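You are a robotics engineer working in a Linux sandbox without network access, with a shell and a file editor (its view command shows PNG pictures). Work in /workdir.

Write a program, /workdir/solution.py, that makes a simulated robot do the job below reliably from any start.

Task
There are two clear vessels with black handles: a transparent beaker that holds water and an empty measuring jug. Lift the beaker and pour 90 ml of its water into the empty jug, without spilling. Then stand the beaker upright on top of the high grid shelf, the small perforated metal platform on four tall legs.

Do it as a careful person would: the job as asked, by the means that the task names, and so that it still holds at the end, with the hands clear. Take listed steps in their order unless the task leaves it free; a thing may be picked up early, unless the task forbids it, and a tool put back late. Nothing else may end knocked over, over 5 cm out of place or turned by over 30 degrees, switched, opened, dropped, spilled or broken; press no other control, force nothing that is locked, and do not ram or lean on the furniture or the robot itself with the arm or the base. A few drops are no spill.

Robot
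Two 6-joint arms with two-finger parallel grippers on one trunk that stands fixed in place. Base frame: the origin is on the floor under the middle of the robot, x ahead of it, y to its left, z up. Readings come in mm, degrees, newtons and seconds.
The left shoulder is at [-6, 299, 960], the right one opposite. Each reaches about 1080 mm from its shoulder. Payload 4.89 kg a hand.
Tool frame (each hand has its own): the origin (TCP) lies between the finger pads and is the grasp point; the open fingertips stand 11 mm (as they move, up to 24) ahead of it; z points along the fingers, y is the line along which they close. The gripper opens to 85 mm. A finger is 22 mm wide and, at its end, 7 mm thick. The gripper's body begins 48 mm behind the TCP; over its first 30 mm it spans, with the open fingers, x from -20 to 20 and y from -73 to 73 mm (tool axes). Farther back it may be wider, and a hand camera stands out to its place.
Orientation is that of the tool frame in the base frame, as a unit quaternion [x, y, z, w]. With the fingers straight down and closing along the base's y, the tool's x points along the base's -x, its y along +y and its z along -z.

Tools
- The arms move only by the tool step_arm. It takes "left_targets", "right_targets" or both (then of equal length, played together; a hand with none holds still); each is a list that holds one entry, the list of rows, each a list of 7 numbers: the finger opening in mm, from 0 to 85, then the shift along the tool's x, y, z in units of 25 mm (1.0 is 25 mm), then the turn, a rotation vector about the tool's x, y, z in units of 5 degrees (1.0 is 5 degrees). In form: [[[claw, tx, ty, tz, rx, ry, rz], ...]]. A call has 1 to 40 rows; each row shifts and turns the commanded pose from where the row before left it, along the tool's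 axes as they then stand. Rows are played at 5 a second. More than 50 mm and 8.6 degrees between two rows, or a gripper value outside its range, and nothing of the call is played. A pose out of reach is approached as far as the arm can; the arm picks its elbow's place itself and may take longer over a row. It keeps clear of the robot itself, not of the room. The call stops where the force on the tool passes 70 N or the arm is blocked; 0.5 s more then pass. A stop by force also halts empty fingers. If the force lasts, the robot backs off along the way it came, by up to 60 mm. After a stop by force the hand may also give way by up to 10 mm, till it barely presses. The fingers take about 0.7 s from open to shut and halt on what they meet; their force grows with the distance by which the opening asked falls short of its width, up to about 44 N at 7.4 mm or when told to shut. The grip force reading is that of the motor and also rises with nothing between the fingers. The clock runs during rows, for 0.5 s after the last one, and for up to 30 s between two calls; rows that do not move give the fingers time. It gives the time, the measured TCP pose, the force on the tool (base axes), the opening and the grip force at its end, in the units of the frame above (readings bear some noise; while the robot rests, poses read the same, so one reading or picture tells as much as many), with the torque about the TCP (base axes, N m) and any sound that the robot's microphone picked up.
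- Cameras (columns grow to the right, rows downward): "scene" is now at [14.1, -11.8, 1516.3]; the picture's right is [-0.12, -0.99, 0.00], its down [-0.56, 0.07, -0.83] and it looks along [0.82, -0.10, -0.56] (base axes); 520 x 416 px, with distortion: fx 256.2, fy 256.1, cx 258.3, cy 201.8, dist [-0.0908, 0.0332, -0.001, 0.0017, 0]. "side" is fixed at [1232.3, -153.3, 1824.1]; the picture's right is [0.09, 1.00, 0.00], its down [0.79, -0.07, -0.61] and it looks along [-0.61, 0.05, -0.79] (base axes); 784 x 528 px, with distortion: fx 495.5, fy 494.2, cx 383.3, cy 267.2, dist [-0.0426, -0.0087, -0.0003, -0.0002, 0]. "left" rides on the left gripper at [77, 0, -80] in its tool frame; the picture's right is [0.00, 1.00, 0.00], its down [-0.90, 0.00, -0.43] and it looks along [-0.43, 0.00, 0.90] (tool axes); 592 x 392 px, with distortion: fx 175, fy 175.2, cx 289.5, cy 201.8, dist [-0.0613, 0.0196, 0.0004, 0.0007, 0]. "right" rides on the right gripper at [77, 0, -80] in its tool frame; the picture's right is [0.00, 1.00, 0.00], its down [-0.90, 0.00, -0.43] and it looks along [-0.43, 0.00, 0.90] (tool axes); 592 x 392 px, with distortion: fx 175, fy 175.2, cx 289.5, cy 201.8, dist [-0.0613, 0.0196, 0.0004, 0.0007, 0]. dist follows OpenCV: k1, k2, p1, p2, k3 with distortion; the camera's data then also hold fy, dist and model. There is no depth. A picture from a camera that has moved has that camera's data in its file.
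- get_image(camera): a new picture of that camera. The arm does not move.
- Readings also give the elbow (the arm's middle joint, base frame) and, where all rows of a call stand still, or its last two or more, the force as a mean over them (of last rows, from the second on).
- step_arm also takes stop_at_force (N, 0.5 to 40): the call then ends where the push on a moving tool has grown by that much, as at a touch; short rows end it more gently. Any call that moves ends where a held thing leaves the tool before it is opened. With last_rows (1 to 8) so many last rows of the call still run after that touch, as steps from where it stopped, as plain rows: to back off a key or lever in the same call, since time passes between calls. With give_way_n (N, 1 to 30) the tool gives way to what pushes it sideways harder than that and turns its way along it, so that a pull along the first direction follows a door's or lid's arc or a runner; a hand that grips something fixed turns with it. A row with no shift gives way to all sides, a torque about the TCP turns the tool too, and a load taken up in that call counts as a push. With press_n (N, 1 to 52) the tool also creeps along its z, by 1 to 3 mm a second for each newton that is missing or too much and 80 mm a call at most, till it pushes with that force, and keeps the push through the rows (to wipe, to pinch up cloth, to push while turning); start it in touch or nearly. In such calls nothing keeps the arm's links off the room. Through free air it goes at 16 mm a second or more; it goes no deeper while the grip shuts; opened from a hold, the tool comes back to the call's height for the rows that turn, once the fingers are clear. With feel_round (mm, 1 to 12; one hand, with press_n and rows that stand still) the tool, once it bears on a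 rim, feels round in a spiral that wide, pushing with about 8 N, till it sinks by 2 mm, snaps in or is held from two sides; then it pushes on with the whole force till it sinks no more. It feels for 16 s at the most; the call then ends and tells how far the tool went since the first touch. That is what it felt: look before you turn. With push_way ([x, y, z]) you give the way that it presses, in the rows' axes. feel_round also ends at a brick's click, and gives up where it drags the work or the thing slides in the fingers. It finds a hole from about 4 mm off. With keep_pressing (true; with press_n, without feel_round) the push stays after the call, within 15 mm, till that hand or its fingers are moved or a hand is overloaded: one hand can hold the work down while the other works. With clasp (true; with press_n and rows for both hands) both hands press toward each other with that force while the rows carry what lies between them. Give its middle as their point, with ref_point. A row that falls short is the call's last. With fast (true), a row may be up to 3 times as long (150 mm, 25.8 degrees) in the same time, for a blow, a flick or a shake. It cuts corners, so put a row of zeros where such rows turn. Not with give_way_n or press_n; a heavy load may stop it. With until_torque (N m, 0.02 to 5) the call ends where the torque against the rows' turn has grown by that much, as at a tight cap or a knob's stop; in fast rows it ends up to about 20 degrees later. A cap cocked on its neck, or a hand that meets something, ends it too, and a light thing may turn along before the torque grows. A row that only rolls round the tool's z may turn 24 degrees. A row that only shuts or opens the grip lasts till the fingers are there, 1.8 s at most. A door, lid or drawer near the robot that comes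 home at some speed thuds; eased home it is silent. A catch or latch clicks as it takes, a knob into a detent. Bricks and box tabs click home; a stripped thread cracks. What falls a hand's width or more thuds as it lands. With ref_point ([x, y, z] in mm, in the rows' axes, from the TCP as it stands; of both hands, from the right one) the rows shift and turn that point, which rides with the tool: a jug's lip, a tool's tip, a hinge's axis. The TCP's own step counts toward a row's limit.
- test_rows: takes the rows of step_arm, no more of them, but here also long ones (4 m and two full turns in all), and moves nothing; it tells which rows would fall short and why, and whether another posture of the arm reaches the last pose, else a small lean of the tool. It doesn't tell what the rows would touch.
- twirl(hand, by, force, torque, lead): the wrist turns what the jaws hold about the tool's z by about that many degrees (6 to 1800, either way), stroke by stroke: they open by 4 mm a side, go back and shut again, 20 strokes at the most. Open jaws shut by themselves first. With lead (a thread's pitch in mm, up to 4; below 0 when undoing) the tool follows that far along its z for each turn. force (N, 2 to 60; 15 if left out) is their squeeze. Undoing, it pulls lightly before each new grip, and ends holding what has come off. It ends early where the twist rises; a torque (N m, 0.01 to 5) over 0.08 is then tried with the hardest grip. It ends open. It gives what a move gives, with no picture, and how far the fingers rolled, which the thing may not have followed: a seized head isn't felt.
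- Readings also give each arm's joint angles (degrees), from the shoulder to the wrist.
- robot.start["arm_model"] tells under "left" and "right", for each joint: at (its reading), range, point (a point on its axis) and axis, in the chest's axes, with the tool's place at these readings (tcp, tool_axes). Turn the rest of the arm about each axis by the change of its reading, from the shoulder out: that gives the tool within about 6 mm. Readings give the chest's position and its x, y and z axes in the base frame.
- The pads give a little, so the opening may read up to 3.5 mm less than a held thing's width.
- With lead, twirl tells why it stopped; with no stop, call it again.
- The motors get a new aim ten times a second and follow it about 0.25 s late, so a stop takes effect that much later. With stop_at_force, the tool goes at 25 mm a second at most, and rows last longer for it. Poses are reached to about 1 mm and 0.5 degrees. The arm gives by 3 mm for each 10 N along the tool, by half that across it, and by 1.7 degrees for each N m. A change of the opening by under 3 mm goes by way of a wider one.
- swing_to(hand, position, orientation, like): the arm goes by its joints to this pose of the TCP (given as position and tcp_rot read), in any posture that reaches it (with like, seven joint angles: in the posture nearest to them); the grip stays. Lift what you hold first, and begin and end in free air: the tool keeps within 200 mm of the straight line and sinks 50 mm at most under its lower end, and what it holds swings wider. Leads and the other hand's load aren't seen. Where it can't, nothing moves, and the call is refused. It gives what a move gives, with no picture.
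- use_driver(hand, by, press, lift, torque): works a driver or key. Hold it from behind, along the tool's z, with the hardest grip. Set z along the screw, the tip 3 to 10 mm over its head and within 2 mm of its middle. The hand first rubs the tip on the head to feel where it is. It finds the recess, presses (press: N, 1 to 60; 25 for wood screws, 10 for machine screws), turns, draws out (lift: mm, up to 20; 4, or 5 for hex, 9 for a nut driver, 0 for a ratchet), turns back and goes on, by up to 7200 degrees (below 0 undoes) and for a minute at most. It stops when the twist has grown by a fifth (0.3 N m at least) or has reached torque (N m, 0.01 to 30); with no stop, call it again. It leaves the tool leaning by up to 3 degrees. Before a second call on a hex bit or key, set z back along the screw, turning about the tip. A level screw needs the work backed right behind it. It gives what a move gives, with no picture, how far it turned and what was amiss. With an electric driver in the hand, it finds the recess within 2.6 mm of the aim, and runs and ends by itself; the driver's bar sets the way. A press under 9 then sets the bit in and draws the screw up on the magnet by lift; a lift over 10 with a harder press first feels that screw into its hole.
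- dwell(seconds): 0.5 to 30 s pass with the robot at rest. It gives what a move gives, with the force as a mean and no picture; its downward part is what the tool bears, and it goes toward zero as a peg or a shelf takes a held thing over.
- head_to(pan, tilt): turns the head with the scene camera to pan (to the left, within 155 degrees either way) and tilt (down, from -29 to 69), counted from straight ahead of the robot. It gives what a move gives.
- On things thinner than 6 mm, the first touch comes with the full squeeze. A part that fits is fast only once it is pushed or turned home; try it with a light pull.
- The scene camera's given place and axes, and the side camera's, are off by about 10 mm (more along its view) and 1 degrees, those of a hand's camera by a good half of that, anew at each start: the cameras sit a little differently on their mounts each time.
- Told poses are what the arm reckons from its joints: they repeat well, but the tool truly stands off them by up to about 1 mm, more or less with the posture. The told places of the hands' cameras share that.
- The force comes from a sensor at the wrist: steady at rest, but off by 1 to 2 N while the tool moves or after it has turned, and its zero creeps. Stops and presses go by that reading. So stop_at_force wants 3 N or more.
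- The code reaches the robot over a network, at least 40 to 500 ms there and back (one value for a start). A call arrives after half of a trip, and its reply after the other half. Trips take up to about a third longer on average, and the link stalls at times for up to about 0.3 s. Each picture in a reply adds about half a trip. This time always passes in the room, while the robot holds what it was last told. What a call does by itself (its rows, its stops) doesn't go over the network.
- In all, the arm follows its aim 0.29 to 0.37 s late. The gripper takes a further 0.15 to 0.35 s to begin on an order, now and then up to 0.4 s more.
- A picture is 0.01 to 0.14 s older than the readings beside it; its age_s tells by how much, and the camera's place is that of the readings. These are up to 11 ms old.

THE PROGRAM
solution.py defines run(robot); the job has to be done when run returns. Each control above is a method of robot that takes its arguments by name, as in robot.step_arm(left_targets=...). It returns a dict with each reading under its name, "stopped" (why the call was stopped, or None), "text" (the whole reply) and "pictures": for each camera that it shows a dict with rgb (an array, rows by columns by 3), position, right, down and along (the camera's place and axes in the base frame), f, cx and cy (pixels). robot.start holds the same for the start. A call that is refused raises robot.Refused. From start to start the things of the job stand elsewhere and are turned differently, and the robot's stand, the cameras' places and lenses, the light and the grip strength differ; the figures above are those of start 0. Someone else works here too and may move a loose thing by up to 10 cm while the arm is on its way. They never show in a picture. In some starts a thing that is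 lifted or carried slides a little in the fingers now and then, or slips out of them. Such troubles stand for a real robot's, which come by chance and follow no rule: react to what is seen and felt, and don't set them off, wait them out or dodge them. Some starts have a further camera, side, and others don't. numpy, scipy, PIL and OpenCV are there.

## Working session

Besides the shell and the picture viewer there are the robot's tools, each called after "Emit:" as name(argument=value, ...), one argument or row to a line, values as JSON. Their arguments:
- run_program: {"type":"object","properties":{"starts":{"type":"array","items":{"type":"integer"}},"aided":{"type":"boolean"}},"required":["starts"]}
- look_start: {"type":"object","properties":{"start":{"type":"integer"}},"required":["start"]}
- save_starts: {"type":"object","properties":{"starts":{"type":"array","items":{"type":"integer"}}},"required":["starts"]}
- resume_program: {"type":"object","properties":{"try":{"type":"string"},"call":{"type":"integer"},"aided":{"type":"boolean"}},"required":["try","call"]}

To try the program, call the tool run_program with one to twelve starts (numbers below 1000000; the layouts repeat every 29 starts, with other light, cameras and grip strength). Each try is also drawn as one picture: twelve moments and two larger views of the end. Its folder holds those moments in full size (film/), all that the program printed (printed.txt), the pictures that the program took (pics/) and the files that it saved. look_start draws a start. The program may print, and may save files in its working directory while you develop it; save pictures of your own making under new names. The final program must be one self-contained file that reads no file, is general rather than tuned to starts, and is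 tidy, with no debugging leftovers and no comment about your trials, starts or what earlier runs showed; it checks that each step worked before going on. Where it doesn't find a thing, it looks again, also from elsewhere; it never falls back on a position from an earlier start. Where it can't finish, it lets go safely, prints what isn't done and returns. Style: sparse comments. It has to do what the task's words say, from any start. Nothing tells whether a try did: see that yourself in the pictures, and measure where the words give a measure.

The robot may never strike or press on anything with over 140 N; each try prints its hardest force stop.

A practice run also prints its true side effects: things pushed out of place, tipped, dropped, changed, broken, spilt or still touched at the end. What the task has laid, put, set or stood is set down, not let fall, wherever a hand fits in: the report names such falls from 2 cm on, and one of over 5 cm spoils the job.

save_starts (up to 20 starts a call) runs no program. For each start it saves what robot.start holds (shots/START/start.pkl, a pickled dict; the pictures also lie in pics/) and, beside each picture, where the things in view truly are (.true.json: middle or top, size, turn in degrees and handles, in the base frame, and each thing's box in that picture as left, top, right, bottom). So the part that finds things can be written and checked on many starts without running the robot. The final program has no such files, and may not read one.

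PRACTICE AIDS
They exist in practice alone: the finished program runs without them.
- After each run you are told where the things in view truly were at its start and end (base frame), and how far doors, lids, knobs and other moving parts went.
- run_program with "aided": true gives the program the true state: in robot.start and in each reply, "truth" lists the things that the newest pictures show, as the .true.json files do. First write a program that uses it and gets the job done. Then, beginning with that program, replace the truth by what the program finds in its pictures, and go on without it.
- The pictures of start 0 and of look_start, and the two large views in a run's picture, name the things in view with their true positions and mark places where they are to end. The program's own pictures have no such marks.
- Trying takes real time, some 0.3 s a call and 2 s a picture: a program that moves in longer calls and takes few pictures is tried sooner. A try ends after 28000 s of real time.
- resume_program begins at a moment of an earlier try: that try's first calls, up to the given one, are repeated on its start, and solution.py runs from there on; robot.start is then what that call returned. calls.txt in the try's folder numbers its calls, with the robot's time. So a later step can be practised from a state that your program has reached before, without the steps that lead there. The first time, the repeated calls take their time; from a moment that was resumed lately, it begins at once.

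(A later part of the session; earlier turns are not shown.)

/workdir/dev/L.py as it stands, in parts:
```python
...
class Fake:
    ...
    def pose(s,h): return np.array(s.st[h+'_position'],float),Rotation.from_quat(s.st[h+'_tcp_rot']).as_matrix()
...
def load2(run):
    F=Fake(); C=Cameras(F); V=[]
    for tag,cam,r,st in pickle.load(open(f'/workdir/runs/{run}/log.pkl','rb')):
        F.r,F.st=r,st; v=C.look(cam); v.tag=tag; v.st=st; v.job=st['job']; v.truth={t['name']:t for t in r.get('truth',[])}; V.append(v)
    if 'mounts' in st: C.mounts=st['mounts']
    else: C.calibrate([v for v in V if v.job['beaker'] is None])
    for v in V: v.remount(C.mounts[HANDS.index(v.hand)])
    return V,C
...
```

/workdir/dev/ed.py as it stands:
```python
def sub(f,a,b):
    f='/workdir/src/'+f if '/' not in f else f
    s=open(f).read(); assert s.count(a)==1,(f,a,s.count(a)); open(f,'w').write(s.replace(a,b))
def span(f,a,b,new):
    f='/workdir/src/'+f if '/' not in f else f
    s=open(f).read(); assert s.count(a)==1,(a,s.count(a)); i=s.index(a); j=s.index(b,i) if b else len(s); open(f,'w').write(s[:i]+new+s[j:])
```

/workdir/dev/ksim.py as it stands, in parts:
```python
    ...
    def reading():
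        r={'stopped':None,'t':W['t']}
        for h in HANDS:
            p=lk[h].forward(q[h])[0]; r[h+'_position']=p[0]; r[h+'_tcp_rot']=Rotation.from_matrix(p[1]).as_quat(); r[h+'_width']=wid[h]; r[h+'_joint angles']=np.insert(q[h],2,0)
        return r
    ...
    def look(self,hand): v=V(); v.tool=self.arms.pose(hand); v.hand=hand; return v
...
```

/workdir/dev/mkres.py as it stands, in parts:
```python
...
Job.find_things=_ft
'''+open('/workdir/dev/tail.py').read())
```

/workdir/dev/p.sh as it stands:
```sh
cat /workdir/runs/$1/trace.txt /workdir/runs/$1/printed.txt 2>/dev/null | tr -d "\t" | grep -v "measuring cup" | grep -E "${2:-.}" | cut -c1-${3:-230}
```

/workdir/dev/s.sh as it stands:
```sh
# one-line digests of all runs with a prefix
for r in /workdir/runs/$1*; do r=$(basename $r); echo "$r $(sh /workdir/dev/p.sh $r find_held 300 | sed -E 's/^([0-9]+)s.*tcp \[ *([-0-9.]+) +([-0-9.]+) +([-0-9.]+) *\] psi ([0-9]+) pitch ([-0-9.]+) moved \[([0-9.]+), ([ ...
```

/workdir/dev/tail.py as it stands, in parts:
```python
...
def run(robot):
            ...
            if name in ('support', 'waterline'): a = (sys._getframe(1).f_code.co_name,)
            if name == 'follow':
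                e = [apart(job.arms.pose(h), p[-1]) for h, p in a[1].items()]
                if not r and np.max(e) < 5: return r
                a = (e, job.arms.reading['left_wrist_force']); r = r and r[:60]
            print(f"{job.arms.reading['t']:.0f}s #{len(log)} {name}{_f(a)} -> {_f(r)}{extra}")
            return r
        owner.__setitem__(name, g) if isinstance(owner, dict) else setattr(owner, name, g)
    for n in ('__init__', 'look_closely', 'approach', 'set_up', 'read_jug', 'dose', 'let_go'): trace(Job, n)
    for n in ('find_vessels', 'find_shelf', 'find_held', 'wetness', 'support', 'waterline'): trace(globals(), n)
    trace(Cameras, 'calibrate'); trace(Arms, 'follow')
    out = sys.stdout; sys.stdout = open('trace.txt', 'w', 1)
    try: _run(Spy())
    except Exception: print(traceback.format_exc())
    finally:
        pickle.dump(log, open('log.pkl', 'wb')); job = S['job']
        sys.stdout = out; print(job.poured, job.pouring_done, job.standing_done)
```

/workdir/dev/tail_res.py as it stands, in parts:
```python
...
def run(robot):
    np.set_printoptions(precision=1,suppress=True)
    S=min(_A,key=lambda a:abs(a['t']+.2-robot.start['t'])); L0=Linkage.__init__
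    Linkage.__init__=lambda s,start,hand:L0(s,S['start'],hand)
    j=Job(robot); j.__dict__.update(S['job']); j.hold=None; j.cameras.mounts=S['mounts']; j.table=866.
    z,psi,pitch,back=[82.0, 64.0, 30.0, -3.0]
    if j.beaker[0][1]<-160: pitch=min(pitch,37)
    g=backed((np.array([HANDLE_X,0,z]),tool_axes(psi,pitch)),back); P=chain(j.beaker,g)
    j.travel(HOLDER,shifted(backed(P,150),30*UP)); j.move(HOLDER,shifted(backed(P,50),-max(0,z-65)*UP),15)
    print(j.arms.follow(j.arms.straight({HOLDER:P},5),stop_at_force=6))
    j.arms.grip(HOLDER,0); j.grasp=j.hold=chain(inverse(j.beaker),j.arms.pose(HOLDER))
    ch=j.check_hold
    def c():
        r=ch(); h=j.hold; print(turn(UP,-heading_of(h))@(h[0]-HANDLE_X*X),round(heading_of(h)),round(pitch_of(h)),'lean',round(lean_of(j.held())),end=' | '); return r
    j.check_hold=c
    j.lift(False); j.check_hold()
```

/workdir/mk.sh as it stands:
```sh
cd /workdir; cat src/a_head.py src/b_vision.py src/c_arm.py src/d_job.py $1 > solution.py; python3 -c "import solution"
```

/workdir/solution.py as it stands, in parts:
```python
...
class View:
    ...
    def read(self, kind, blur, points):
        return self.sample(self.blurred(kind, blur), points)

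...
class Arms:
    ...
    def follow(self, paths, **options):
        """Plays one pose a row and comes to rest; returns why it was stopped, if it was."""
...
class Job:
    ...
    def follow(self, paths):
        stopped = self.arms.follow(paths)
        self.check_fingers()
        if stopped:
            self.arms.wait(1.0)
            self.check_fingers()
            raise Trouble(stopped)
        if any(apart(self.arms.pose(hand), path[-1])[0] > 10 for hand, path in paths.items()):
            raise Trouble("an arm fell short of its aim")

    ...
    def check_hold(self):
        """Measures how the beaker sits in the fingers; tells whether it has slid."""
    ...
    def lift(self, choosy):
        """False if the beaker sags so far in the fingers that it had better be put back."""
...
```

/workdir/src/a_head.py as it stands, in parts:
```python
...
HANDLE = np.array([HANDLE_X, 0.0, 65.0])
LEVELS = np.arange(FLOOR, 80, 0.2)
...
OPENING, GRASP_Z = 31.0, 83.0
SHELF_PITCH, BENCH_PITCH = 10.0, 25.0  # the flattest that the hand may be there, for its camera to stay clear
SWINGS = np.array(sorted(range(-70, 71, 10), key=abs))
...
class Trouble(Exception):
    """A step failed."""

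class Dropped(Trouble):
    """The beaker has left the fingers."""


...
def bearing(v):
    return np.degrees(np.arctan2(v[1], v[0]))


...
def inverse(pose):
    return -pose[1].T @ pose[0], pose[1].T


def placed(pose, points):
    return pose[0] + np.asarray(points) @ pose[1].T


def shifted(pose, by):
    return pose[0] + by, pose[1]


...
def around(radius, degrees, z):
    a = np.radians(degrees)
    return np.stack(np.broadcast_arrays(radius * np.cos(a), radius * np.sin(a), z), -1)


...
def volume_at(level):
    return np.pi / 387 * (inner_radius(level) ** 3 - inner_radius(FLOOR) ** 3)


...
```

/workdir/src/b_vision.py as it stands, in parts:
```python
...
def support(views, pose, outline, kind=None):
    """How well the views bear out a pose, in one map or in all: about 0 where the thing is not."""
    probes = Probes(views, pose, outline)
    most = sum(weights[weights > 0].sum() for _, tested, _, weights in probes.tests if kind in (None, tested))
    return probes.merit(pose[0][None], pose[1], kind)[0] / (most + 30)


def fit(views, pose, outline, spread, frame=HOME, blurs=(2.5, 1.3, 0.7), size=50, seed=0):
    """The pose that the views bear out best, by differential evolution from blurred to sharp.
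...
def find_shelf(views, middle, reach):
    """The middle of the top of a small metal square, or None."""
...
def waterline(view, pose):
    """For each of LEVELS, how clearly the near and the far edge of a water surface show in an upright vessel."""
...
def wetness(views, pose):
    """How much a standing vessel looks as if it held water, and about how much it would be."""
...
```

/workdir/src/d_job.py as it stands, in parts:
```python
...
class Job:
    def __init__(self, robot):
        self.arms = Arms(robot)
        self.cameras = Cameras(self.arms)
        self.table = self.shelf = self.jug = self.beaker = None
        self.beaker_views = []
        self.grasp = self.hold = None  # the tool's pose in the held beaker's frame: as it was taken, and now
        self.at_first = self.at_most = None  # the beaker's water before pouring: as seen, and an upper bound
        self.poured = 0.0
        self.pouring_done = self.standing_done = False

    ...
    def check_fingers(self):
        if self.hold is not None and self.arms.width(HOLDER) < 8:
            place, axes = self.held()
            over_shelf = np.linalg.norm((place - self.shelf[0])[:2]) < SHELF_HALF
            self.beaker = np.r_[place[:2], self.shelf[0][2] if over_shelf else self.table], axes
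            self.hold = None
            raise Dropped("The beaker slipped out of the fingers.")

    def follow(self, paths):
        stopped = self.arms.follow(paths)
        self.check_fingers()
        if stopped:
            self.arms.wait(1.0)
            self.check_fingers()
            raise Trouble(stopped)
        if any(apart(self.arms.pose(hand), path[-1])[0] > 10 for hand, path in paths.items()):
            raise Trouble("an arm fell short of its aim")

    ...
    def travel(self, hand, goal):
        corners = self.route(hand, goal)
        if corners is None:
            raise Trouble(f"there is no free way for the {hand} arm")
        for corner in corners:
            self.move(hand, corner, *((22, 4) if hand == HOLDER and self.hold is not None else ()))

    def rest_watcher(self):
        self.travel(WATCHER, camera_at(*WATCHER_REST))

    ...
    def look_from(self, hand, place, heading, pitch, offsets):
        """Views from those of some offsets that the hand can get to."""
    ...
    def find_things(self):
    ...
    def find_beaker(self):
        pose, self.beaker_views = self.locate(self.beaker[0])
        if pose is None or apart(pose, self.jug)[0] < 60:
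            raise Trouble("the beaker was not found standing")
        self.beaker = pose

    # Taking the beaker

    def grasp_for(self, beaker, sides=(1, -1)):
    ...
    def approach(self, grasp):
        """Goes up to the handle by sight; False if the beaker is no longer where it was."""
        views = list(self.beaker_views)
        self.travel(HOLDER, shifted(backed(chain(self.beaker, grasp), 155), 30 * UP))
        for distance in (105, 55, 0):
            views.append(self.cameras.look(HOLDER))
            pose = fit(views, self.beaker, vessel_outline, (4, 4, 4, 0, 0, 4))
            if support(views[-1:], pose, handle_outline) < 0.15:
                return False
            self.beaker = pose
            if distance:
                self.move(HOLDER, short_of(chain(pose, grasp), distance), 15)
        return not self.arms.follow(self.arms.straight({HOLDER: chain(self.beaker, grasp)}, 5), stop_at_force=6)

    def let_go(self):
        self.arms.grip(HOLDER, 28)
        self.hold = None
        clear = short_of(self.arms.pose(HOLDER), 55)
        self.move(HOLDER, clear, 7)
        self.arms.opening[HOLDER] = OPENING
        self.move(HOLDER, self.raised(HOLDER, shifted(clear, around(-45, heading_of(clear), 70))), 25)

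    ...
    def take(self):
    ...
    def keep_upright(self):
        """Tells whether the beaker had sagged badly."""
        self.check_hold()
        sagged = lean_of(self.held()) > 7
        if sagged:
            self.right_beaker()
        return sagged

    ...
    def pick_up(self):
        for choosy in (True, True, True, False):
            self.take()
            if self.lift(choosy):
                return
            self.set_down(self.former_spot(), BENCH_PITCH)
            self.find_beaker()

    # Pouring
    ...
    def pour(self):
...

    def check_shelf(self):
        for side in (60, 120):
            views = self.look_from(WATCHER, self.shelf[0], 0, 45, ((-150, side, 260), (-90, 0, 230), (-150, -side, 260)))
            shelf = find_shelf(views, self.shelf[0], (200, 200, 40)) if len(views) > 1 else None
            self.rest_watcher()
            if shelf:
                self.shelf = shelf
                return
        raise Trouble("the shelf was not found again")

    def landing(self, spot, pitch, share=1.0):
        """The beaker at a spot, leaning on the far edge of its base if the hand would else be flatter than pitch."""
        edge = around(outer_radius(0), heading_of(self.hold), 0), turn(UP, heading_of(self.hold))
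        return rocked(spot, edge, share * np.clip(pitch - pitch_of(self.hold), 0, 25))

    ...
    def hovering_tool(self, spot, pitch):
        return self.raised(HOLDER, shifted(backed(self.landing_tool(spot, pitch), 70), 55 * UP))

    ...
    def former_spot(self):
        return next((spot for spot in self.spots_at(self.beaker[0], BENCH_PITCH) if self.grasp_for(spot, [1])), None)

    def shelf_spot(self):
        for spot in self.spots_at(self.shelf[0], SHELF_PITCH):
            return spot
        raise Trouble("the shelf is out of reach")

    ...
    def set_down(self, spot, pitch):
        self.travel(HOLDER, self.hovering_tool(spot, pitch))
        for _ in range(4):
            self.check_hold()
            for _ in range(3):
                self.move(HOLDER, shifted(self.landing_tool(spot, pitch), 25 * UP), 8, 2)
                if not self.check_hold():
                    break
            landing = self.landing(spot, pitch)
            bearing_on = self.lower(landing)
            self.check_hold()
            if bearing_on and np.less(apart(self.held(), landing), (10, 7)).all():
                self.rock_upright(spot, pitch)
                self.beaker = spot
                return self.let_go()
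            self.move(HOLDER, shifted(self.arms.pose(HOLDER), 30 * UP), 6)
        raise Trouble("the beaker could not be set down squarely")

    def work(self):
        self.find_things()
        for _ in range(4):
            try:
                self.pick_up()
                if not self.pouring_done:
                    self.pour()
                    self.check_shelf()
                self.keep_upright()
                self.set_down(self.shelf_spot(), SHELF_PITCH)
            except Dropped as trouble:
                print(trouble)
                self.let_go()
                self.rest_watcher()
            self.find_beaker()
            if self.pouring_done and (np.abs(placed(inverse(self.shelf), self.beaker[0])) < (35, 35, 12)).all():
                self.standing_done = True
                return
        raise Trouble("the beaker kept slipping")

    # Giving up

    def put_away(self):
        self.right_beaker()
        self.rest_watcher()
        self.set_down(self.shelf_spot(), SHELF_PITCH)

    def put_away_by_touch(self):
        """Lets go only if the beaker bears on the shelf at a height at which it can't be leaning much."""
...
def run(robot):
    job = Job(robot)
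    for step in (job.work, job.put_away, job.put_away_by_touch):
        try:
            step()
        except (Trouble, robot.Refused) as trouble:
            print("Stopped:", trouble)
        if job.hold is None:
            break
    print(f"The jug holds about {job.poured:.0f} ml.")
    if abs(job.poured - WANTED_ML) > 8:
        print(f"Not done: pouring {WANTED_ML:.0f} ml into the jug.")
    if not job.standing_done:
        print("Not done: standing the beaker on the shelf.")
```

```bash
cd /workdir; sh dev/p.sh 021_start131 . 200 | sed -E 's/ ERR.*tilt/ tilt/' | tail -n +18 | cut -c1-170 | head -50
```

```text
114s #25 find_held[] -> <[ 901.1 -165.8  995. ] yaw -114.0 lean 0.5> tilt 0 red 0.28 tcp [-1.4  0.1 82.5] psi 63 pitch 37.1 moved [1.02, 0.42] w 17.6
122s #26 find_held[] -> <[ 823.6 -111.1 1079.8] yaw -113.9 lean 0.3> tilt 0 red 0.27 tcp [-1.2  0.3 82.7] psi 63 pitch 37.2 moved [0.41, 0.24] w 17.6
134s #27 find_held[] -> <[ 693.1  341.6 1081.8] yaw -93.4 lean 12.5> tilt 13 red 0.29 tcp [-4.8  0.7 85.6] psi 61 pitch 24.7 moved [17.74, 12.55] w 17.6
143s #28 find_held[] -> <[ 637.9  326.9 1093.5] yaw -71.7 lean 0.5> tilt 0 red 0.26 tcp [-3.9  0.4 85.3] psi 61 pitch 24.4 moved [1.23, 0.45] w 17.6
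162s #32 find_vessels[4v, [691.7 158.9 923.6], [200, 200, 90], 0.10] -> [<[691.1 158.6 858.4] yaw -3.9 lean 0.0>]
162s #32 look_closely[, right, [691.7 158.9 858.6], 52.49] -> [<[691.  158.6 858.4] yaw -3.9 lean 0.0>, 4v] tilt 0 [0.26, 0.23, 0.34, 0.33]
#32 MOVED cloudy measuring jug [679.0, 159.0, 915.0] -3.0 -> [628.0, 208.0, 915.0] -6.0
168s #33 support[set_up] -> 0.00
178s #34 find_held[] -> <[ 636.2  325.  1092.6] yaw -71.8 lean 0.3> tilt 0 red 0.26 tcp [-3.9  0.6 86. ] psi 61 pitch 24.4 moved [0.74, 0.19] w 17.6
197s #38 find_vessels[4v, [691.  158.6 923.4], [200, 200, 90], 0.10] -> [<[639.7 206.8 858.5] yaw -6.1 lean 0.0>]
197s #38 look_closely[, right, [691.  158.6 858.4], 62.51] -> [<[639.6 206.8 858.5] yaw -6.1 lean 0.0>, 4v] tilt 0 [0.28, 0.30, 0.32, 0.40]
210s #39 find_held[] -> <[ 579.   370.6 1094.4] yaw -70.3 lean 0.2> tilt 0 red 0.24 tcp [-4.5  0.3 85.6] psi 61 pitch 24.3 moved [0.38, 0.26] w 17.6
228s #43 find_vessels[4v, [639.6 206.8 923.5], [200, 200, 90], 0.10] -> [<[639.7 206.9 858.1] yaw -6.3 lean 0.0>]
228s #43 look_closely[, right, [639.6 206.8 858.5], 67.23] -> [<[639.7 206.9 858.1] yaw -6.3 lean 0.0>, 4v] tilt 0 [0.30, 0.30, 0.35, 0.36]
234s #44 support[set_up] -> 0.32
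234s #44 set_up[] -> [-69.77, 0.32]
238s #45 find_held[] -> <[ 598.7  317.  1006.8] yaw -69.8 lean 20.0> tilt 20 red 0.22 tcp [-4.3  0.2 85.7] psi 61 pitch 24.0 moved [0.39, 0.33] w 17.6
245s #46 find_held[] -> <[590.  338.8 999.3] yaw -69.8 lean 46.9> tilt 47 red 0.22 tcp [-4.4  0.8 86.3] psi 62 pitch 24.2 moved [0.89, 0.24] w 17.6
245s #47 support[read_jug] -> 0.32
245s #47 waterline[read_jug] -> peak 0.22 273.1ml
245s #47 read_jug[, 0.32, 0.00] -> True poured 0.0 lip 52
251s #48 find_held[] -> <[ 590.3  341.3 1003.9] yaw -69.7 lean 52.0> tilt 52 red 0.23 tcp [-5.4  0.7 85.7] psi 62 pitch 23.7 moved [0.49, 0.68] w 17.6
265s #48 dose[, -69.77, 165.77, 55] -> 108.49
265s #49 find_held[] -> <[ 590.6  341.7 1005. ] yaw -69.4 lean 53.1> tilt 53 red 0.25 tcp [-5.3  1.  86. ] psi 62 pitch 23.9 moved [0.59, 0.28] w 17.6
265s #50 support[read_jug] -> 0.32
265s #50 waterline[read_jug] -> peak 0.73 38.1ml
265s #50 read_jug[, 0.32, 42.29] -> True poured 38.1 lip 43
271s #51 find_held[] -> <[ 590.1  340.3 1010.1] yaw -70.6 lean 57.1> tilt 57 red 0.25 tcp [-5.1  0.9 86.4] psi 62 pitch 24.3 moved [0.40, 0.46] w 17.6
285s #51 dose[, -69.77, 108.49, 36.90] -> 73.12
285s #52 find_held[] -> <[ 589.3  340.9 1010.4] yaw -70.1 lean 57.7> tilt 58 red 0.25 tcp [-5.   1.2 85.8] psi 61 pitch 24.3 moved [0.68, 0.39] w 17.6
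285s #53 support[read_jug] -> 0.32
285s #53 waterline[read_jug] -> peak 0.79 76.8ml
285s #53 read_jug[, 0.32, 77.66] -> True poured 76.8 lip 38
291s #54 find_held[] -> <[ 590.9  340.1 1016.4] yaw -69.4 lean 61.7> tilt 62 red 0.27 tcp [-5.2  1.  85.8] psi 62 pitch 24.1 moved [0.48, 0.25] w 17.6
306s #54 dose[, -69.77, 73.12, 14.18] -> 57.90
306s #55 find_held[] -> <[ 589.   340.8 1013.3] yaw -70.6 lean 59.6> tilt 59 red 0.27 tcp [-4.7  0.8 85.9] psi 62 pitch 24.1 moved [0.78, 0.33] w 17.6
306s #56 support[read_jug] -> 0.32
306s #56 waterline[read_jug] -> peak 0.70 92.8ml
306s #56 read_jug[, 0.32, 92.87] -> True poured 92.8 lip 36
326s #59 find_shelf[3v, [ 632.1 -401.  1040.4], [200, 200, 40]] -> <[ 629.7 -401.  1043.1] yaw 0.4 lean 0.0>
330s #60 find_held[] -> <[ 631.   230.1 1062.4] yaw -70.3 lean 0.5> tilt 0 red 0.23 tcp [-5.2  0.5 86.2] psi 62 pitch 24.4 moved [0.41, 0.63] w 17.6
344s #61 find_held[] -> <[ 594.9 -340.6 1124.6] yaw -122.0 lean 2.7> tilt 3 red 0.25 tcp [-4.6  0.7 86.6] psi 62 pitch 21.0 moved [5.96, 2.86] w 17.6
351s #62 find_held[] -> <[ 629.2 -401.1 1067.8] yaw -122.2 lean 0.3> tilt 0 red 0.23 tcp [-5.4  0.8 86.6] psi 62 pitch 20.7 moved [0.40, 0.37] w 17.6
361s #62 follow[[[8.87, 0.32]], [-0.40, -0.30, 0.60]] -> stopped in row 26 (left hand): the force on the tool changed
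361s #63 find_held[] -> <[ 629.1 -401.6 1040.3] yaw -121.8 lean 0.1> tilt 0 red 0.23 tcp [-4.8  0.8 86.3] psi 62 pitch 20.9 moved [0.06, 0.24] w 17.6
373s #63 let_go[] -> None
385s #67 find_vessels[4v, [ 629.7 -401.  1108.1], [200, 200, 90], 0.10] -> [<[ 628.7 -400.3 1040.2] yaw -121.4 lean 0.0>]
385s #67 look_closely[, left, [ 629.7 -401.  1043.1], -65.24] -> [<[ 628.7 -400.3 1040.3] yaw -121.4 lean 0.0>, 4v] tilt 0 [0.17, 0.15, 0.22, 0.24]
The jug holds about 93 ml.
92.77399333013979 True True
```

```bash
cd /workdir/dev; cat > t22.py <<'EOF'
from L import *
for run in sorted(os.path.basename(r) for p in sys.argv[1:] for r in glob.glob(f'/workdir/runs/{p}*')):
    if not os.path.exists(f'/workdir/runs/{run}/log.pkl'): continue
    V,C=load2(run); H=[i for i,v in enumerate(V) if 'check_hold' in v.tag]; S=max(i for i,v in enumerate(V) if v.hand=='right')
    sh=V[-1].job['shelf']; out=[]
    for i in [i for i in H if i>S][1:3]:
        v=V[i]; out.append((round(support([v],sh,shelf_outline),2),round(max(support([v],shifted(sh,around(r,a,0)),shelf_outline) for r in (30,50,80) for a in range(0,360,15)),2), (fit([v],sh,shelf_outline,(40,40,0,0,0,10),blurs=(5,2.5,.7))[0]-sh[0]).round()[:2].tolist()))
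    b=fit(V[-4:],V[-1].job['beaker'],vessel_outline,(12,12,5,0,0,8))
    A=[i for i,v in enumerate(V) if 'approach' in v.tag][0]; b0=V[H[0]].job['beaker']; near=[v for v in V[12:A] if np.linalg.norm(v.pose[0]-b0[0])<390]
    print(run,'first %.1f'%wetness(near,b0)[1],'poured %.1f'%V[-1].job['poured'],'left %.2f %.1f'%wetness(V[-4:],b),[round(volume_at(LEVELS[waterline(v,b).argmax()])) for v in V[-4:]],[[float(x) for x in o[:2]]+o[2] for o in out])
EOF
python3 t22.py 021 011
```

```text
011_start15 first 148.3 poured 97.4 left 0.76 51.2 [51, 53, 49, 54] [[0.14, 0.18, -2.0, 9.0], [0.02, 0.15, -4.0, 6.0]]
011_start16 first 147.1 poured 92.8 left 0.80 61.1 [58, 62, 57, 63] [[0.31, 0.13, 2.0, 2.0], [0.1, 0.07, 5.0, 2.0]]
011_start19 first 148.3 poured 89.3 left 0.74 68.9 [68, 72, 66, 71] [[0.0, 0.03, 0.0, 0.0], [0.0, 0.13, 0.0, 0.0]]
011_start2 first 150.8 poured 90.5 left 0.84 55.6 [57, 58, 54, 53] [[0.3, 0.24, -0.0, 2.0], [0.21, 0.32, -0.0, 2.0]]
011_start4 first 148.3 poured 97.4 left 0.67 52.3 [51, 215, 52, 51] [[0.36, 0.19, 1.0, 1.0], [0.1, 0.11, 3.0, 2.0]]
011_start8 first 149.6 poured 89.3 left 0.83 61.1 [61, 64, 62, 60] [[0.24, 0.15, 2.0, 2.0], [-0.04, 0.13, 4.0, 4.0]]
021_start116 first 149.6 poured 90.5 left 0.60 64.5 [60, 182, 62, 69] [[0.28, 0.2, 1.0, 2.0], [0.03, 0.18, -4.0, 2.0]]
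021_start120 first 149.6 poured 91.6 left 0.51 67.8 [64, 93, 68, 68] [[0.28, 0.18, 1.0, 3.0], [0.03, 0.11, 4.0, 3.0]]
021_start127 first 148.3 poured 93.9 left 0.77 57.8 [54, 62, 53, 58] [[0.29, 0.17, 2.0, 1.0], [0.15, 0.14, -3.0, 2.0]]
021_start131 first 149.6 poured 92.8 left 0.71 57.8 [59, 60, 53, 59] [[0.2, 0.15, 2.0, 3.0], [-0.02, 0.08, 5.0, 4.0]]
021_start135 first 148.3 poured 90.5 left 0.73 62.2 [60, 62, 60, 64] [[0.29, 0.14, 1.0, 1.0], [0.06, 0.11, 1.0, 1.0]]
021_start139 first 148.3 poured 91.6 left 0.79 57.8 [57, 60, 56, 58] [[0.4, 0.19, 0.0, 1.0], [0.19, 0.18, 0.0, 1.0]]
```

```bash
cd /workdir; cp runs/015_start4/solution.py solution.py; python3 - <<'EOF'
s=open('/workdir/solution.py').read()
s=s.replace("        stopped = self.arms.follow(paths)\n","        stopped = self.arms.follow(paths); print('STOP',stopped,self.arms.reading['text'][-300:] if stopped else '')\n").replace("    j.lift(False); j.check_hold()","    try: j.lift(False)\n    except Trouble as t: print(t)")
open('/workdir/solution.py','w').write(s)
EOF
```

```text
(no output)
```

Emit:
resume_program(
  try="015_start4",
  call=35,
  aided=true,
)

```text
start 4: the program ran to its end; ended at 96 s after 11 calls; force stops 0; side effects: beaker is still touched; picture: runs/022_start4/film.png
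truly, at the start (base frame, mm): transparent beaker middle [943.0, -81.0, 946.0], turned -113.0 degrees; cloudy measuring jug middle [727.0, 285.0, 915.0], turned -156.0 degrees; high grid shelf top [631.0, -302.0, 1041.0], turned 0.0 degrees
truly, at the end (base frame, mm): transparent beaker middle [820.0, -9.0, 1130.0], turned -115.0 degrees; cloudy measuring jug middle [727.0, 285.0, 915.0], turned -156.0 degrees; high grid shelf top [631.0, -302.0, 1041.0], turned 0.0 degrees; screwdriver middle [958.0, 125.0, 928.0], turned 0.0 degrees; measuring cup middle [828.0, 63.0, 882.0], turned 63.0 degrees; measuring cup middle [821.0, 58.0, 875.0], turned 63.0 degrees; measuring cup middle [691.0, 83.0, 877.0], turned 103.0 degrees; upright clamp handle middle [1181.0, -193.0, 1062.0], slid to 0.0 (shut 0.0, open -43.0); upright clamp screw middle [1182.0, -182.0, 986.0], turned to 7.3 degrees (shut 0.0, open 3700.0)
truly, parts that move: upright clamp handle slides from 0 (shut) to -43 (open) mm: 0 at the start, 0 to 0 on the way, 0 at the end; upright clamp screw turns from 0 (shut) to 3700 (open) degrees: 7.3 at the start, 7.3 to 7.3 on the way, 7.3 at the end; upright clamp pad slides from -58 (shut) to 42 (open) mm: 0.1 at the start, 0.1 to 0.1 on the way, 0.1 at the end; wax paper box lid turns from 0 (shut) to 130 (open) degrees: 18.6 at the start, 18.6 to 18.6 on the way, 18.6 at the end
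STOP None 
STOP None 
None
STOP None 
[-3.8 -0.3 87.3] 65 39 lean 4 | STOP None 
[-6.  -0.5 88.3] 65 25 lean 18 | STOP None 
[-5.9 -0.5 88.5] 65 25 lean 18 | STOP None
```

Emit:
resume_program(
  try="012_start4",
  call=35,
  aided=true,
)

```text
start 4: the program ran to its end; ended at 91 s after 10 calls; force stops 0; side effects: beaker is still touched; picture: runs/023_start4/film.png
truly, at the start (base frame, mm): transparent beaker middle [943.0, -81.0, 946.0], turned -113.0 degrees; cloudy measuring jug middle [727.0, 285.0, 915.0], turned -156.0 degrees; high grid shelf top [631.0, -302.0, 1041.0], turned 0.0 degrees
truly, at the end (base frame, mm): transparent beaker middle [822.0, -10.0, 1136.0], turned -113.0 degrees; cloudy measuring jug middle [727.0, 285.0, 915.0], turned -156.0 degrees; high grid shelf top [631.0, -302.0, 1041.0], turned 0.0 degrees; screwdriver middle [958.0, 125.0, 928.0], turned 0.0 degrees; measuring cup middle [828.0, 63.0, 882.0], turned 63.0 degrees; measuring cup middle [821.0, 58.0, 875.0], turned 63.0 degrees; measuring cup middle [691.0, 83.0, 877.0], turned 103.0 degrees; upright clamp handle middle [1181.0, -193.0, 1062.0], slid to 0.0 (shut 0.0, open -43.0); upright clamp screw middle [1182.0, -182.0, 986.0], turned to 7.3 degrees (shut 0.0, open 3700.0)
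truly, parts that move: upright clamp handle slides from 0 (shut) to -43 (open) mm: 0 at the start, 0 to 0 on the way, 0 at the end; upright clamp screw turns from 0 (shut) to 3700 (open) degrees: 7.3 at the start, 7.3 to 7.3 on the way, 7.3 at the end; upright clamp pad slides from -58 (shut) to 42 (open) mm: 0.1 at the start, 0.1 to 0.1 on the way, 0.1 at the end; wax paper box lid turns from 0 (shut) to 130 (open) degrees: 18.6 at the start, 18.6 to 18.6 on the way, 18.6 at the end
STOP None 
STOP None 
None
STOP None 
[-4.7 -0.6 67.6] 63 42 lean 1 | STOP None 
[-4.9 -0.5 67.6] 63 42 lean 1 | STOP None 
[-5.1 -0.5 67.7] 64 42 lean 1 |
```

```bash
cd /workdir/dev && cat > e.py <<'EOF'
from ed import *
sub('a_head.py','''class Dropped(Trouble):
    """The beaker has left the fingers."""''','''class Slipped(Trouble):
    """The beaker has left the fingers, for good or for a moment."""''')
sub('a_head.py','SHELF_PITCH, BENCH_PITCH = 10.0, 25.0','SHELF_PITCH, BENCH_PITCH = 3.0, 25.0')
sub('d_job.py','raise Dropped(','raise Slipped(')
sub('d_job.py','''            raise Trouble(stopped)
''','''            raise (Trouble if "force" in stopped or "blocked" in stopped else Slipped)(stopped)
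''')
sub('d_job.py','''        self.beaker = pose

    # Taking the beaker''','''        self.beaker = pose
        self.on_shelf = (np.abs(placed(inverse(self.shelf), pose[0])) < (35, 35, 12)).all()

    # Taking the beaker''')
sub('d_job.py','self.pouring_done = self.standing_done = False','self.pouring_done = self.on_shelf = False')
sub('d_job.py','''        for choosy in (True, True, True, False):
            self.take()
''','''        self.on_shelf = False
        for choosy in (True, True, True, False):
            self.take()
''')
sub('d_job.py','''            self.set_down(self.former_spot(), BENCH_PITCH)
            self.find_beaker()
''','''            self.set_down(self.former_spot(), BENCH_PITCH)
''')
span('d_job.py','    def check_shelf(self):','    def landing(','''    def find_shelf_again(self):
        for side in (60, 120):
            offsets = (-150, side, 260), (-90, 0, 230), (-150, -side, 260)
            views = self.look_from(WATCHER, self.shelf[0], 0, 45, offsets)
            shelf = find_shelf(views, self.shelf[0], (200, 200, 40)) if len(views) > 1 else None
            self.rest_watcher()
            if shelf:
                self.shelf = shelf
                return
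        raise Trouble("the shelf was not found again")

    def shelf_clearness(self):
        view = self.cameras.look(WATCHER)
        return support([view], fit([view], self.shelf, shelf_outline, (4, 4, 4, 0, 0, 0)), shelf_outline)

''')
sub('d_job.py','''                self.beaker = spot
                return self.let_go()
''','''                self.beaker = spot
                self.let_go()
                self.find_beaker()
                return
''')
span('d_job.py','    def work(self):','    # Giving up','''    def shelve(self):
        for _ in range(3):
            self.find_shelf_again()
            self.keep_upright()
            clearness, aside = self.shelf_clearness(), self.arms.pose(HOLDER)
            self.travel(HOLDER, self.hovering_tool(self.shelf_spot(), SHELF_PITCH))
            if self.shelf_clearness() > 0.45 * clearness:
                self.set_down(self.shelf_spot(), SHELF_PITCH)
                return
            self.travel(HOLDER, aside)
        raise Trouble("the shelf did not stay in its place")

    # The whole

    def recover(self):
        if self.hold is None:
            self.let_go()
            self.rest_watcher()
            self.find_beaker()
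        else:
            self.keep_upright()
            self.rest_watcher()

    def work(self):
        self.find_things()
        for _ in range(5):
            try:
                if self.hold is None:
                    self.pick_up()
                if not self.pouring_done:
                    self.pour()
                self.shelve()
            except Slipped as trouble:
                print(trouble)
                self.recover()
            if self.pouring_done and self.on_shelf:
                return
        raise Trouble("the beaker kept slipping")

''')
sub('d_job.py','if not job.standing_done:','if not job.on_shelf:')
T='/workdir/dev/tail.py'
sub(T,'job.standing_done','job.on_shelf'); sub(T,"'dose', 'let_go')","'dose', 'let_go', 'shelf_clearness')")
EOF
python3 e.py; sed -i 's/ red \$(sh/ shelf $(sh \/workdir\/dev\/p.sh $r shelf_clear | sed -E "s\/.*-> \/\/" | tr "\\n" " ") red $(sh/' s.sh;  python3 dbg.py '(0,1,28)' 0 | cut -c1-230; python3 dbg.py '(0,1,28)' 7 | cut -c1-230; python3 dbg.py '(0,1,28)' 5 | cut -c1-230;python3 dbg.py '(0,1,28)' B | cut -c1-230; python3 ksim.py '(0,1)' 0 1 6; cd ..; sh mk.sh dev/tail.py
```

```text
0 [718. 203.] 195s puts 1 arms 54(tilt_to) conv 74(pour_do) elbow 13(look_fr) fold 48(set_up) jug 23(right_b) lip -49 rate -14(approac) shelf 62(let_go) | G 63 -50 37 SD -60 37  92 ml. 
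1 [655. 300.] 198s puts 1 arms 54(tilt_to) conv 96(set_up) elbow 30(survey) fold 47(set_up) jug 22(right_b) lip -50 rate -13(survey) shelf 62(let_go) | G 63 -50 37 SD -57 37  92 ml. 
28 [592. 236.] 198s puts 1 arms 55(tilt_to) conv 119(set_up) elbow 30(survey) fold 44(set_up) jug 19(pour_do) lip -59 rate -13(survey) shelf 62(let_go) | G 63 -50 37 SD -59 37  92 ml. 
0 [718. 203.] 242s puts 1 arms 25(tilt_to) conv 91(set_up) elbow 13(look_fr) fold 53(set_up) jug 23(right_b) lip -39 rate -14(approac) shelf 28(lower) | G 63 -50 37 SD -60 3  90 ml. 
1 [655. 300.] 246s puts 1 arms 25(tilt_to) conv 141(pour_do) elbow 30(survey) fold 47(right_b) jug 24(tilt_to) lip -39 rate -14(look_fr) shelf 28(lower) | G 63 -50 37 SD -57 3  90 ml. 
28 [592. 236.] 247s puts 1 arms 45(tilt_to) conv 148(look_fr) elbow 30(survey) fold 39(tilt_to) jug 22(right_b) lip -39 rate -13(survey) shelf 28(lower) | G 63 -50 37 SD -49 3  92 ml. 
0 [718. 203.] 208s puts 1 arms 28(tilt_to) conv 49(right_b) elbow 13(look_fr) fold 27(right_b) jug 24(tilt_to) lip -42 rate -14(approac) shelf 32(lower) | G 63 -50 37 SD -60 3  92 ml. 
1 [655. 300.] 211s puts 1 arms 21(tilt_to) conv 84(right_b) elbow 30(survey) fold 24(right_b) jug 24(tilt_to) lip -42 rate -14(look_fr) shelf 32(lower) | G 63 -50 37 SD -57 3  92 ml. 
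28 [592. 236.] 134s puts 1 arms 127(survey) conv 110(right_b) elbow 30(survey) fold 16(right_b) jug 59(take) rate -13(survey) shelf 32(lower) | G 63 -50 37 Stopped: the jug is out of reach SD -49 3  0 ml. Not done: pouring 90 ml i
0 [718. 203.] 263s puts 2 arms 54(tilt_to) conv 74(pour_do) elbow 13(look_fr) fold 46(let_go) jug 23(right_b) lip -49 rate -14(approac) shelf 62(let_go) | G 63 -50 37 SD 10 25 G 63 16 37 SD -60 37  92 ml. 
1 [655. 300.] 265s puts 2 arms 54(tilt_to) conv 96(set_up) elbow 30(survey) fold 47(set_up) jug 22(right_b) lip -50 rate -13(survey) shelf 62(let_go) | G 63 -50 37 SD 5 25 G 63 11 37 SD -57 37  92 ml. 
28 [592. 236.] 265s puts 2 arms 55(tilt_to) conv 119(set_up) elbow 29(look_fr) fold 44(set_up) jug 19(pour_do) lip -59 rate -13(survey) shelf 62(let_go) | G 63 -50 37 SD 2 25 G 63 8 37 SD -59 37  92 ml. 
0 [770. 208.] 176s puts 1 arms 90(check_h) conv 70(pour_do) elbow 13(look_fr) fold 48(set_up) jug 26(pour_do) rate -14(approac) shelf 62(let_go) | Stopped: the beaker can't be made out in the fingers Stopped: the beaker can't be made out in the fingers  0 ml. Not done: pouring 90 ml into the jug. Not done: standing the beaker on the shelf. 
1 [727. 277.] 180s puts 1 arms 90(check_h) conv 95(set_up) elbow 30(survey) fold 47(set_up) jug 26(pour_do) rate -13(survey) shelf 54(rest_wa) | Stopped: the beaker can't be made out in the fingers Stopped: the beaker can't be made out in the fingers  0 ml. Not done: pouring 90 ml into the jug. Not done: standing the beaker on the shelf. 
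```

Emit:
run_program(
  starts=[2,4,8,15,19,127],
)

```text
start 2: the program ran to its end; ended at 277 s after 121 calls; force stops 0; side effects: none; picture: runs/024_start2/film.png
truly, at the start (base frame, mm): transparent beaker middle [943.0, -81.0, 946.0], turned -113.0 degrees; cloudy measuring jug middle [631.0, 281.0, 915.0], turned 67.0 degrees; high grid shelf top [631.0, -302.0, 1041.0], turned 0.0 degrees
truly, at the end (base frame, mm): transparent beaker middle [637.0, -290.0, 1096.0], turned -119.0 degrees; cloudy measuring jug middle [631.0, 281.0, 915.0], turned 67.0 degrees; high grid shelf top [631.0, -302.0, 1041.0], turned 0.0 degrees
truly, parts that move: wax paper box lid turns from 0 (shut) to 130 (open) degrees: 18.6 at the start, 18.6 to 18.6 on the way, 18.6 at the end; upright clamp handle slides from 0 (shut) to -43 (open) mm: 0 at the start, 0 to 0 on the way, 0 at the end; upright clamp screw turns from 0 (shut) to 3700 (open) degrees: 7.3 at the start, 7.3 to 7.3 on the way, 7.3 at the end; upright clamp pad slides from -58 (shut) to 42 (open) mm: 0.1 at the start, 0.1 to 0.1 on the way, 0.1 at the end
90.47799580585608 True True

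start 4: the program ran to its end; ended at 269 s after 123 calls; force stops 0; side effects: none; picture: runs/024_start4/film.png
truly, at the start (base frame, mm): transparent beaker middle [943.0, -81.0, 946.0], turned -113.0 degrees; cloudy measuring jug middle [727.0, 285.0, 915.0], turned -156.0 degrees; high grid shelf top [631.0, -302.0, 1041.0], turned 0.0 degrees
truly, at the end (base frame, mm): transparent beaker middle [637.0, -290.0, 1096.0], turned -119.0 degrees; cloudy measuring jug middle [727.0, 285.0, 915.0], turned -156.0 degrees; high grid shelf top [631.0, -302.0, 1041.0], turned 0.0 degrees
truly, parts that move: wax paper box lid turns from 0 (shut) to 130 (open) degrees: 18.6 at the start, 18.6 to 18.6 on the way, 18.6 at the end; upright clamp handle slides from 0 (shut) to -43 (open) mm: 0 at the start, 0 to 0 on the way, 0 at the end; upright clamp screw turns from 0 (shut) to 3700 (open) degrees: 7.3 at the start, 7.3 to 7.3 on the way, 7.3 at the end; upright clamp pad slides from -58 (shut) to 42 (open) mm: 0.1 at the start, 0.1 to 0.1 on the way, 0.1 at the end
90.47799580585608 True True

start 8: the program ran to its end; ended at 310 s after 120 calls; force stops 0; side effects: none; picture: runs/024_start8/film.png
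truly, at the start (base frame, mm): transparent beaker middle [943.0, -131.0, 946.0], turned -113.0 degrees; cloudy measuring jug middle [734.0, 244.0, 915.0], turned -76.0 degrees; high grid shelf top [631.0, -352.0, 1041.0], turned 0.0 degrees
truly, at the end (base frame, mm): transparent beaker middle [637.0, -338.0, 1096.0], turned -120.0 degrees; cloudy measuring jug middle [734.0, 244.0, 915.0], turned -76.0 degrees; high grid shelf top [631.0, -352.0, 1041.0], turned 0.0 degrees
truly, parts that move: wax paper box lid turns from 0 (shut) to 130 (open) degrees: 18.6 at the start, 18.6 to 18.6 on the way, 18.6 at the end; upright clamp handle slides from 0 (shut) to -43 (open) mm: 0 at the start, 0 to 0 on the way, 0 at the end; upright clamp screw turns from 0 (shut) to 3700 (open) degrees: 7.3 at the start, 7.3 to 7.3 on the way, 7.3 at the end; upright clamp pad slides from -58 (shut) to 42 (open) mm: 0.1 at the start, 0.1 to 0.1 on the way, 0.1 at the end
93.92407167547607 True True

start 15: the program ran to its end; ended at 279 s after 119 calls; force stops 0; side effects: none; picture: runs/024_start15/film.png
truly, at the start (base frame, mm): transparent beaker middle [943.0, -181.0, 946.0], turned -113.0 degrees; cloudy measuring jug middle [679.0, 159.0, 915.0], turned -3.0 degrees; high grid shelf top [631.0, -402.0, 1041.0], turned 0.0 degrees
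truly, at the end (base frame, mm): transparent beaker middle [635.0, -390.0, 1096.0], turned -123.0 degrees; cloudy measuring jug middle [679.0, 159.0, 915.0], turned -3.0 degrees; high grid shelf top [631.0, -402.0, 1041.0], turned 0.0 degrees
truly, parts that move: wax paper box lid turns from 0 (shut) to 130 (open) degrees: 18.6 at the start, 18.6 to 18.6 on the way, 18.6 at the end; upright clamp handle slides from 0 (shut) to -43 (open) mm: 0 at the start, 0 to 0 on the way, 0 at the end; upright clamp screw turns from 0 (shut) to 3700 (open) degrees: 7.3 at the start, 7.3 to 7.3 on the way, 7.3 at the end; upright clamp pad slides from -58 (shut) to 42 (open) mm: 0.1 at the start, 0.1 to 0.1 on the way, 0.1 at the end
88.18753826030547 True True

start 19: the program ran to its end; ended at 284 s after 122 calls; force stops 0; side effects: none; picture: runs/024_start19/film.png
truly, at the start (base frame, mm): transparent beaker middle [943.0, -131.0, 946.0], turned -113.0 degrees; cloudy measuring jug middle [759.0, 242.0, 915.0], turned -71.0 degrees; high grid shelf top [631.0, -352.0, 1041.0], turned 0.0 degrees
truly, at the end (base frame, mm): transparent beaker middle [632.0, -338.0, 1096.0], turned -121.0 degrees; cloudy measuring jug middle [759.0, 242.0, 915.0], turned -71.0 degrees; high grid shelf top [631.0, -352.0, 1041.0], turned 0.0 degrees
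truly, parts that move: wax paper box lid turns from 0 (shut) to 130 (open) degrees: 18.6 at the start, 18.6 to 18.6 on the way, 18.6 at the end; upright clamp handle slides from 0 (shut) to -43 (open) mm: 0 at the start, 0 to 0 on the way, 0 at the end; upright clamp screw turns from 0 (shut) to 3700 (open) degrees: 7.3 at the start, 7.3 to 7.3 on the way, 7.3 at the end; upright clamp pad slides from -58 (shut) to 42 (open) mm: 0.1 at the start, 0.1 to 0.1 on the way, 0.1 at the end
89.33207495397298 True True

start 127: the program ran to its end; ended at 281 s after 126 calls; force stops 0; side effects: none; picture: runs/024_start127/film.png
truly, at the start (base frame, mm): transparent beaker middle [943.0, -181.0, 946.0], turned -113.0 degrees; cloudy measuring jug middle [670.0, 145.0, 915.0], turned 5.0 degrees; high grid shelf top [631.0, -402.0, 1041.0], turned 0.0 degrees
truly, at the end (base frame, mm): transparent beaker middle [634.0, -387.0, 1096.0], turned -119.0 degrees; cloudy measuring jug middle [670.0, 145.0, 915.0], turned 5.0 degrees; high grid shelf top [631.0, -402.0, 1041.0], turned 0.0 degrees
truly, parts that move: wax paper box lid turns from 0 (shut) to 130 (open) degrees: 18.6 at the start, 18.6 to 18.6 on the way, 18.6 at the end; upright clamp handle slides from 0 (shut) to -43 (open) mm: 0 at the start, 0 to 0 on the way, 0 at the end; upright clamp screw turns from 0 (shut) to 3700 (open) degrees: 7.3 at the start, 7.3 to 7.3 on the way, 7.3 at the end; upright clamp pad slides from -58 (shut) to 42 (open) mm: 0.1 at the start, 0.1 to 0.1 on the way, 0.1 at the end
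89.33207495397298 True True
```

```bash
cd /workdir; sh dev/s.sh 024
```

```text
024_start127 [#1 x-4 z88 psi65 p20] [#11 x-9 z91 psi65 p18] [#16 x-9 z91 psi65 p13]  ml: 0.09 271.7ml,0.65 41.4ml,0.71 76.8ml,0.71 76.8ml,0.69 90.5ml, shelf 0.35 0.36  red 0.22
024_start15 [#1 x-1 z84 psi64 p37] [#4 x-2 z84 psi64 p35] [#13 x-3 z86 psi64 p32]  ml: 0.11 470.4ml,0.82 41.4ml,0.90 74.6ml,0.85 89.3ml, shelf 0.36 0.36  red 0.23
024_start19 [#1 x-2 z82 psi63 p37] [#14 x-3 z84 psi63 p31] [#15 x-4 z86 psi63 p27] [#17 x-4 z86 psi63 p24]  ml: 0.35 464.2ml,0.76 43.5ml,0.77 72.3ml,0.79 88.2ml, shelf 0.36 0.36  red 0.25
024_start2 [#1 x-1 z82 psi63 p37] [#6 x-2 z84 psi63 p34] [#14 x-3 z84 psi63 p32]  ml: 0.41 475.2ml,0.67 43.5ml,0.78 75.7ml,0.77 91.6ml, shelf 0.40 0.40  red 0.23
024_start4 [#1 x-1 z84 psi64 p37] [#4 x-2 z85 psi63 p29]  ml: 0.18 440.9ml,0.68 47.9ml,0.71 76.8ml,0.71 91.6ml, shelf 0.40 0.40  red 0.21
024_start8 [#1 x-1 z82 psi62 p37] [#14 x-2 z82 psi63 p35]  ml: 0.23 470.4ml,0.68 47.9ml,0.70 74.6ml,0.60 95.1ml, shelf 0.36 0.36  red 0.27
```

```bash
cd /workdir/dev; cat > t23.py <<'EOF'
from L import *
R={}
for run in sorted(os.path.basename(r) for p in sys.argv[1:] for r in glob.glob(f'/workdir/runs/{p}*')):
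    V,C=load2(run); A=[i for i,v in enumerate(V) if 'approach' in v.tag][:3]
    for k,i in enumerate(A):
        b=V[i+1].job['beaker']; f=lambda p:[support([V[i]],p,handle_outline),support([V[i]],p,vessel_outline,'red')]
        R.setdefault((k,0),[]).append(f(b)); d=bearing(placed(b,HANDLE)-V[i].pose[0])
        for r in (10,20,40,80):
            R.setdefault((k,r),[]).extend(f(shifted(b,around(r,d+a,0))) for a in range(0,360,6))
for k in sorted(R):
    a=np.array(R[k]); print(k,a.min(0),a.max(0),'pass handle %.3f'%(a[:,0]>.15).mean(),'both %.3f'%((a[:,0]>.15)&(a[:,1]>.09)).mean())
EOF
python3 t23.py 021 024 012
```

```text
(0, 0) [0.27 0.12] [0.36 0.19] pass handle 1.000 both 1.000
(0, 10) [-0.07 -0.08] [0.36 0.07] pass handle 0.178 both 0.000
(0, 20) [-0.22 -0.1 ] [0.36 0.08] pass handle 0.086 both 0.000
(0, 40) [-0.23 -0.05] [0.36 0.08] pass handle 0.018 both 0.000
(0, 80) [-0.23 -0.08] [0.25 0.05] pass handle 0.017 both 0.000
(1, 0) [0.27 0.18] [0.37 0.29] pass handle 1.000 both 1.000
(1, 10) [-0.08 -0.08] [0.41 0.15] pass handle 0.160 both 0.000
(1, 20) [-0.23 -0.09] [0.4  0.12] pass handle 0.087 both 0.000
(1, 40) [-0.21 -0.1 ] [0.36 0.07] pass handle 0.017 both 0.000
(1, 80) [-0.12 -0.06] [0.23 0.08] pass handle 0.014 both 0.000
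(2, 0) [0.3  0.25] [0.38 0.32] pass handle 1.000 both 1.000
(2, 10) [-0.08 -0.08] [0.4 0.2] pass handle 0.124 both 0.013
(2, 20) [-0.26 -0.1 ] [0.41 0.15] pass handle 0.048 both 0.000
(2, 40) [-0.25 -0.09] [0.34 0.11] pass handle 0.017 both 0.000
(2, 80) [-0.15 -0.07] [0.17 0.09] pass handle 0.002 both 0.000
```

```bash
cd /workdir/dev && cat > e.py <<'EOF'
from ed import *
sub('d_job.py','for distance in (105, 55, 0):','for distance, least_print in ((105, 0.03), (55, 0.07), (0, 0.11)):')
sub('d_job.py','''            if support(views[-1:], pose, handle_outline) < 0.15:
''','''            handle, scales = (support(views[-1:], pose, vessel_outline, kind) for kind in ("dark", "red"))
            if handle < 0.15 or scales < least_print:
''')
EOF
python3 e.py; cat > tail_inj.py <<'EOF'


_N={}
def _once(k,n=1):
    _N[k]=_N.get(k,0)+1; return _N[k]==n
_mv,_lift,_rj,_sc=Job.move,Job.lift,Job.read_jug,Job.shelf_clearness
def _move(self,hand,goal,*pace):
    f=sys._getframe(1)
    if f.f_code.co_name=='approach' and _once('ap'):
        d=around(45,np.random.uniform(60,220),0); print('INJ shift',d)
        self.beaker=shifted(self.beaker,d); goal=shifted(goal,d)
        for v in f.f_locals['views']: v.pose=shifted(v.pose,d)
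    return _mv(self,hand,goal,*pace)
def _l(self,choosy):
    r=_lift(self,choosy); return False if _once('lift') else r
def _r(self,*a):
    if _once('rj',3): raise Slipped('INJ slipped')
    return _rj(self,*a)
def _s(self):
    r=_sc(self); return 0 if _once('sc',2) else r
Job.move,Job.lift,Job.read_jug,Job.shelf_clearness=_move,_l,_r,_s
EOF
cat tail.py >> tail_inj.py; cd ..; sh mk.sh dev/tail_inj.py
```

```text
(no output)
```

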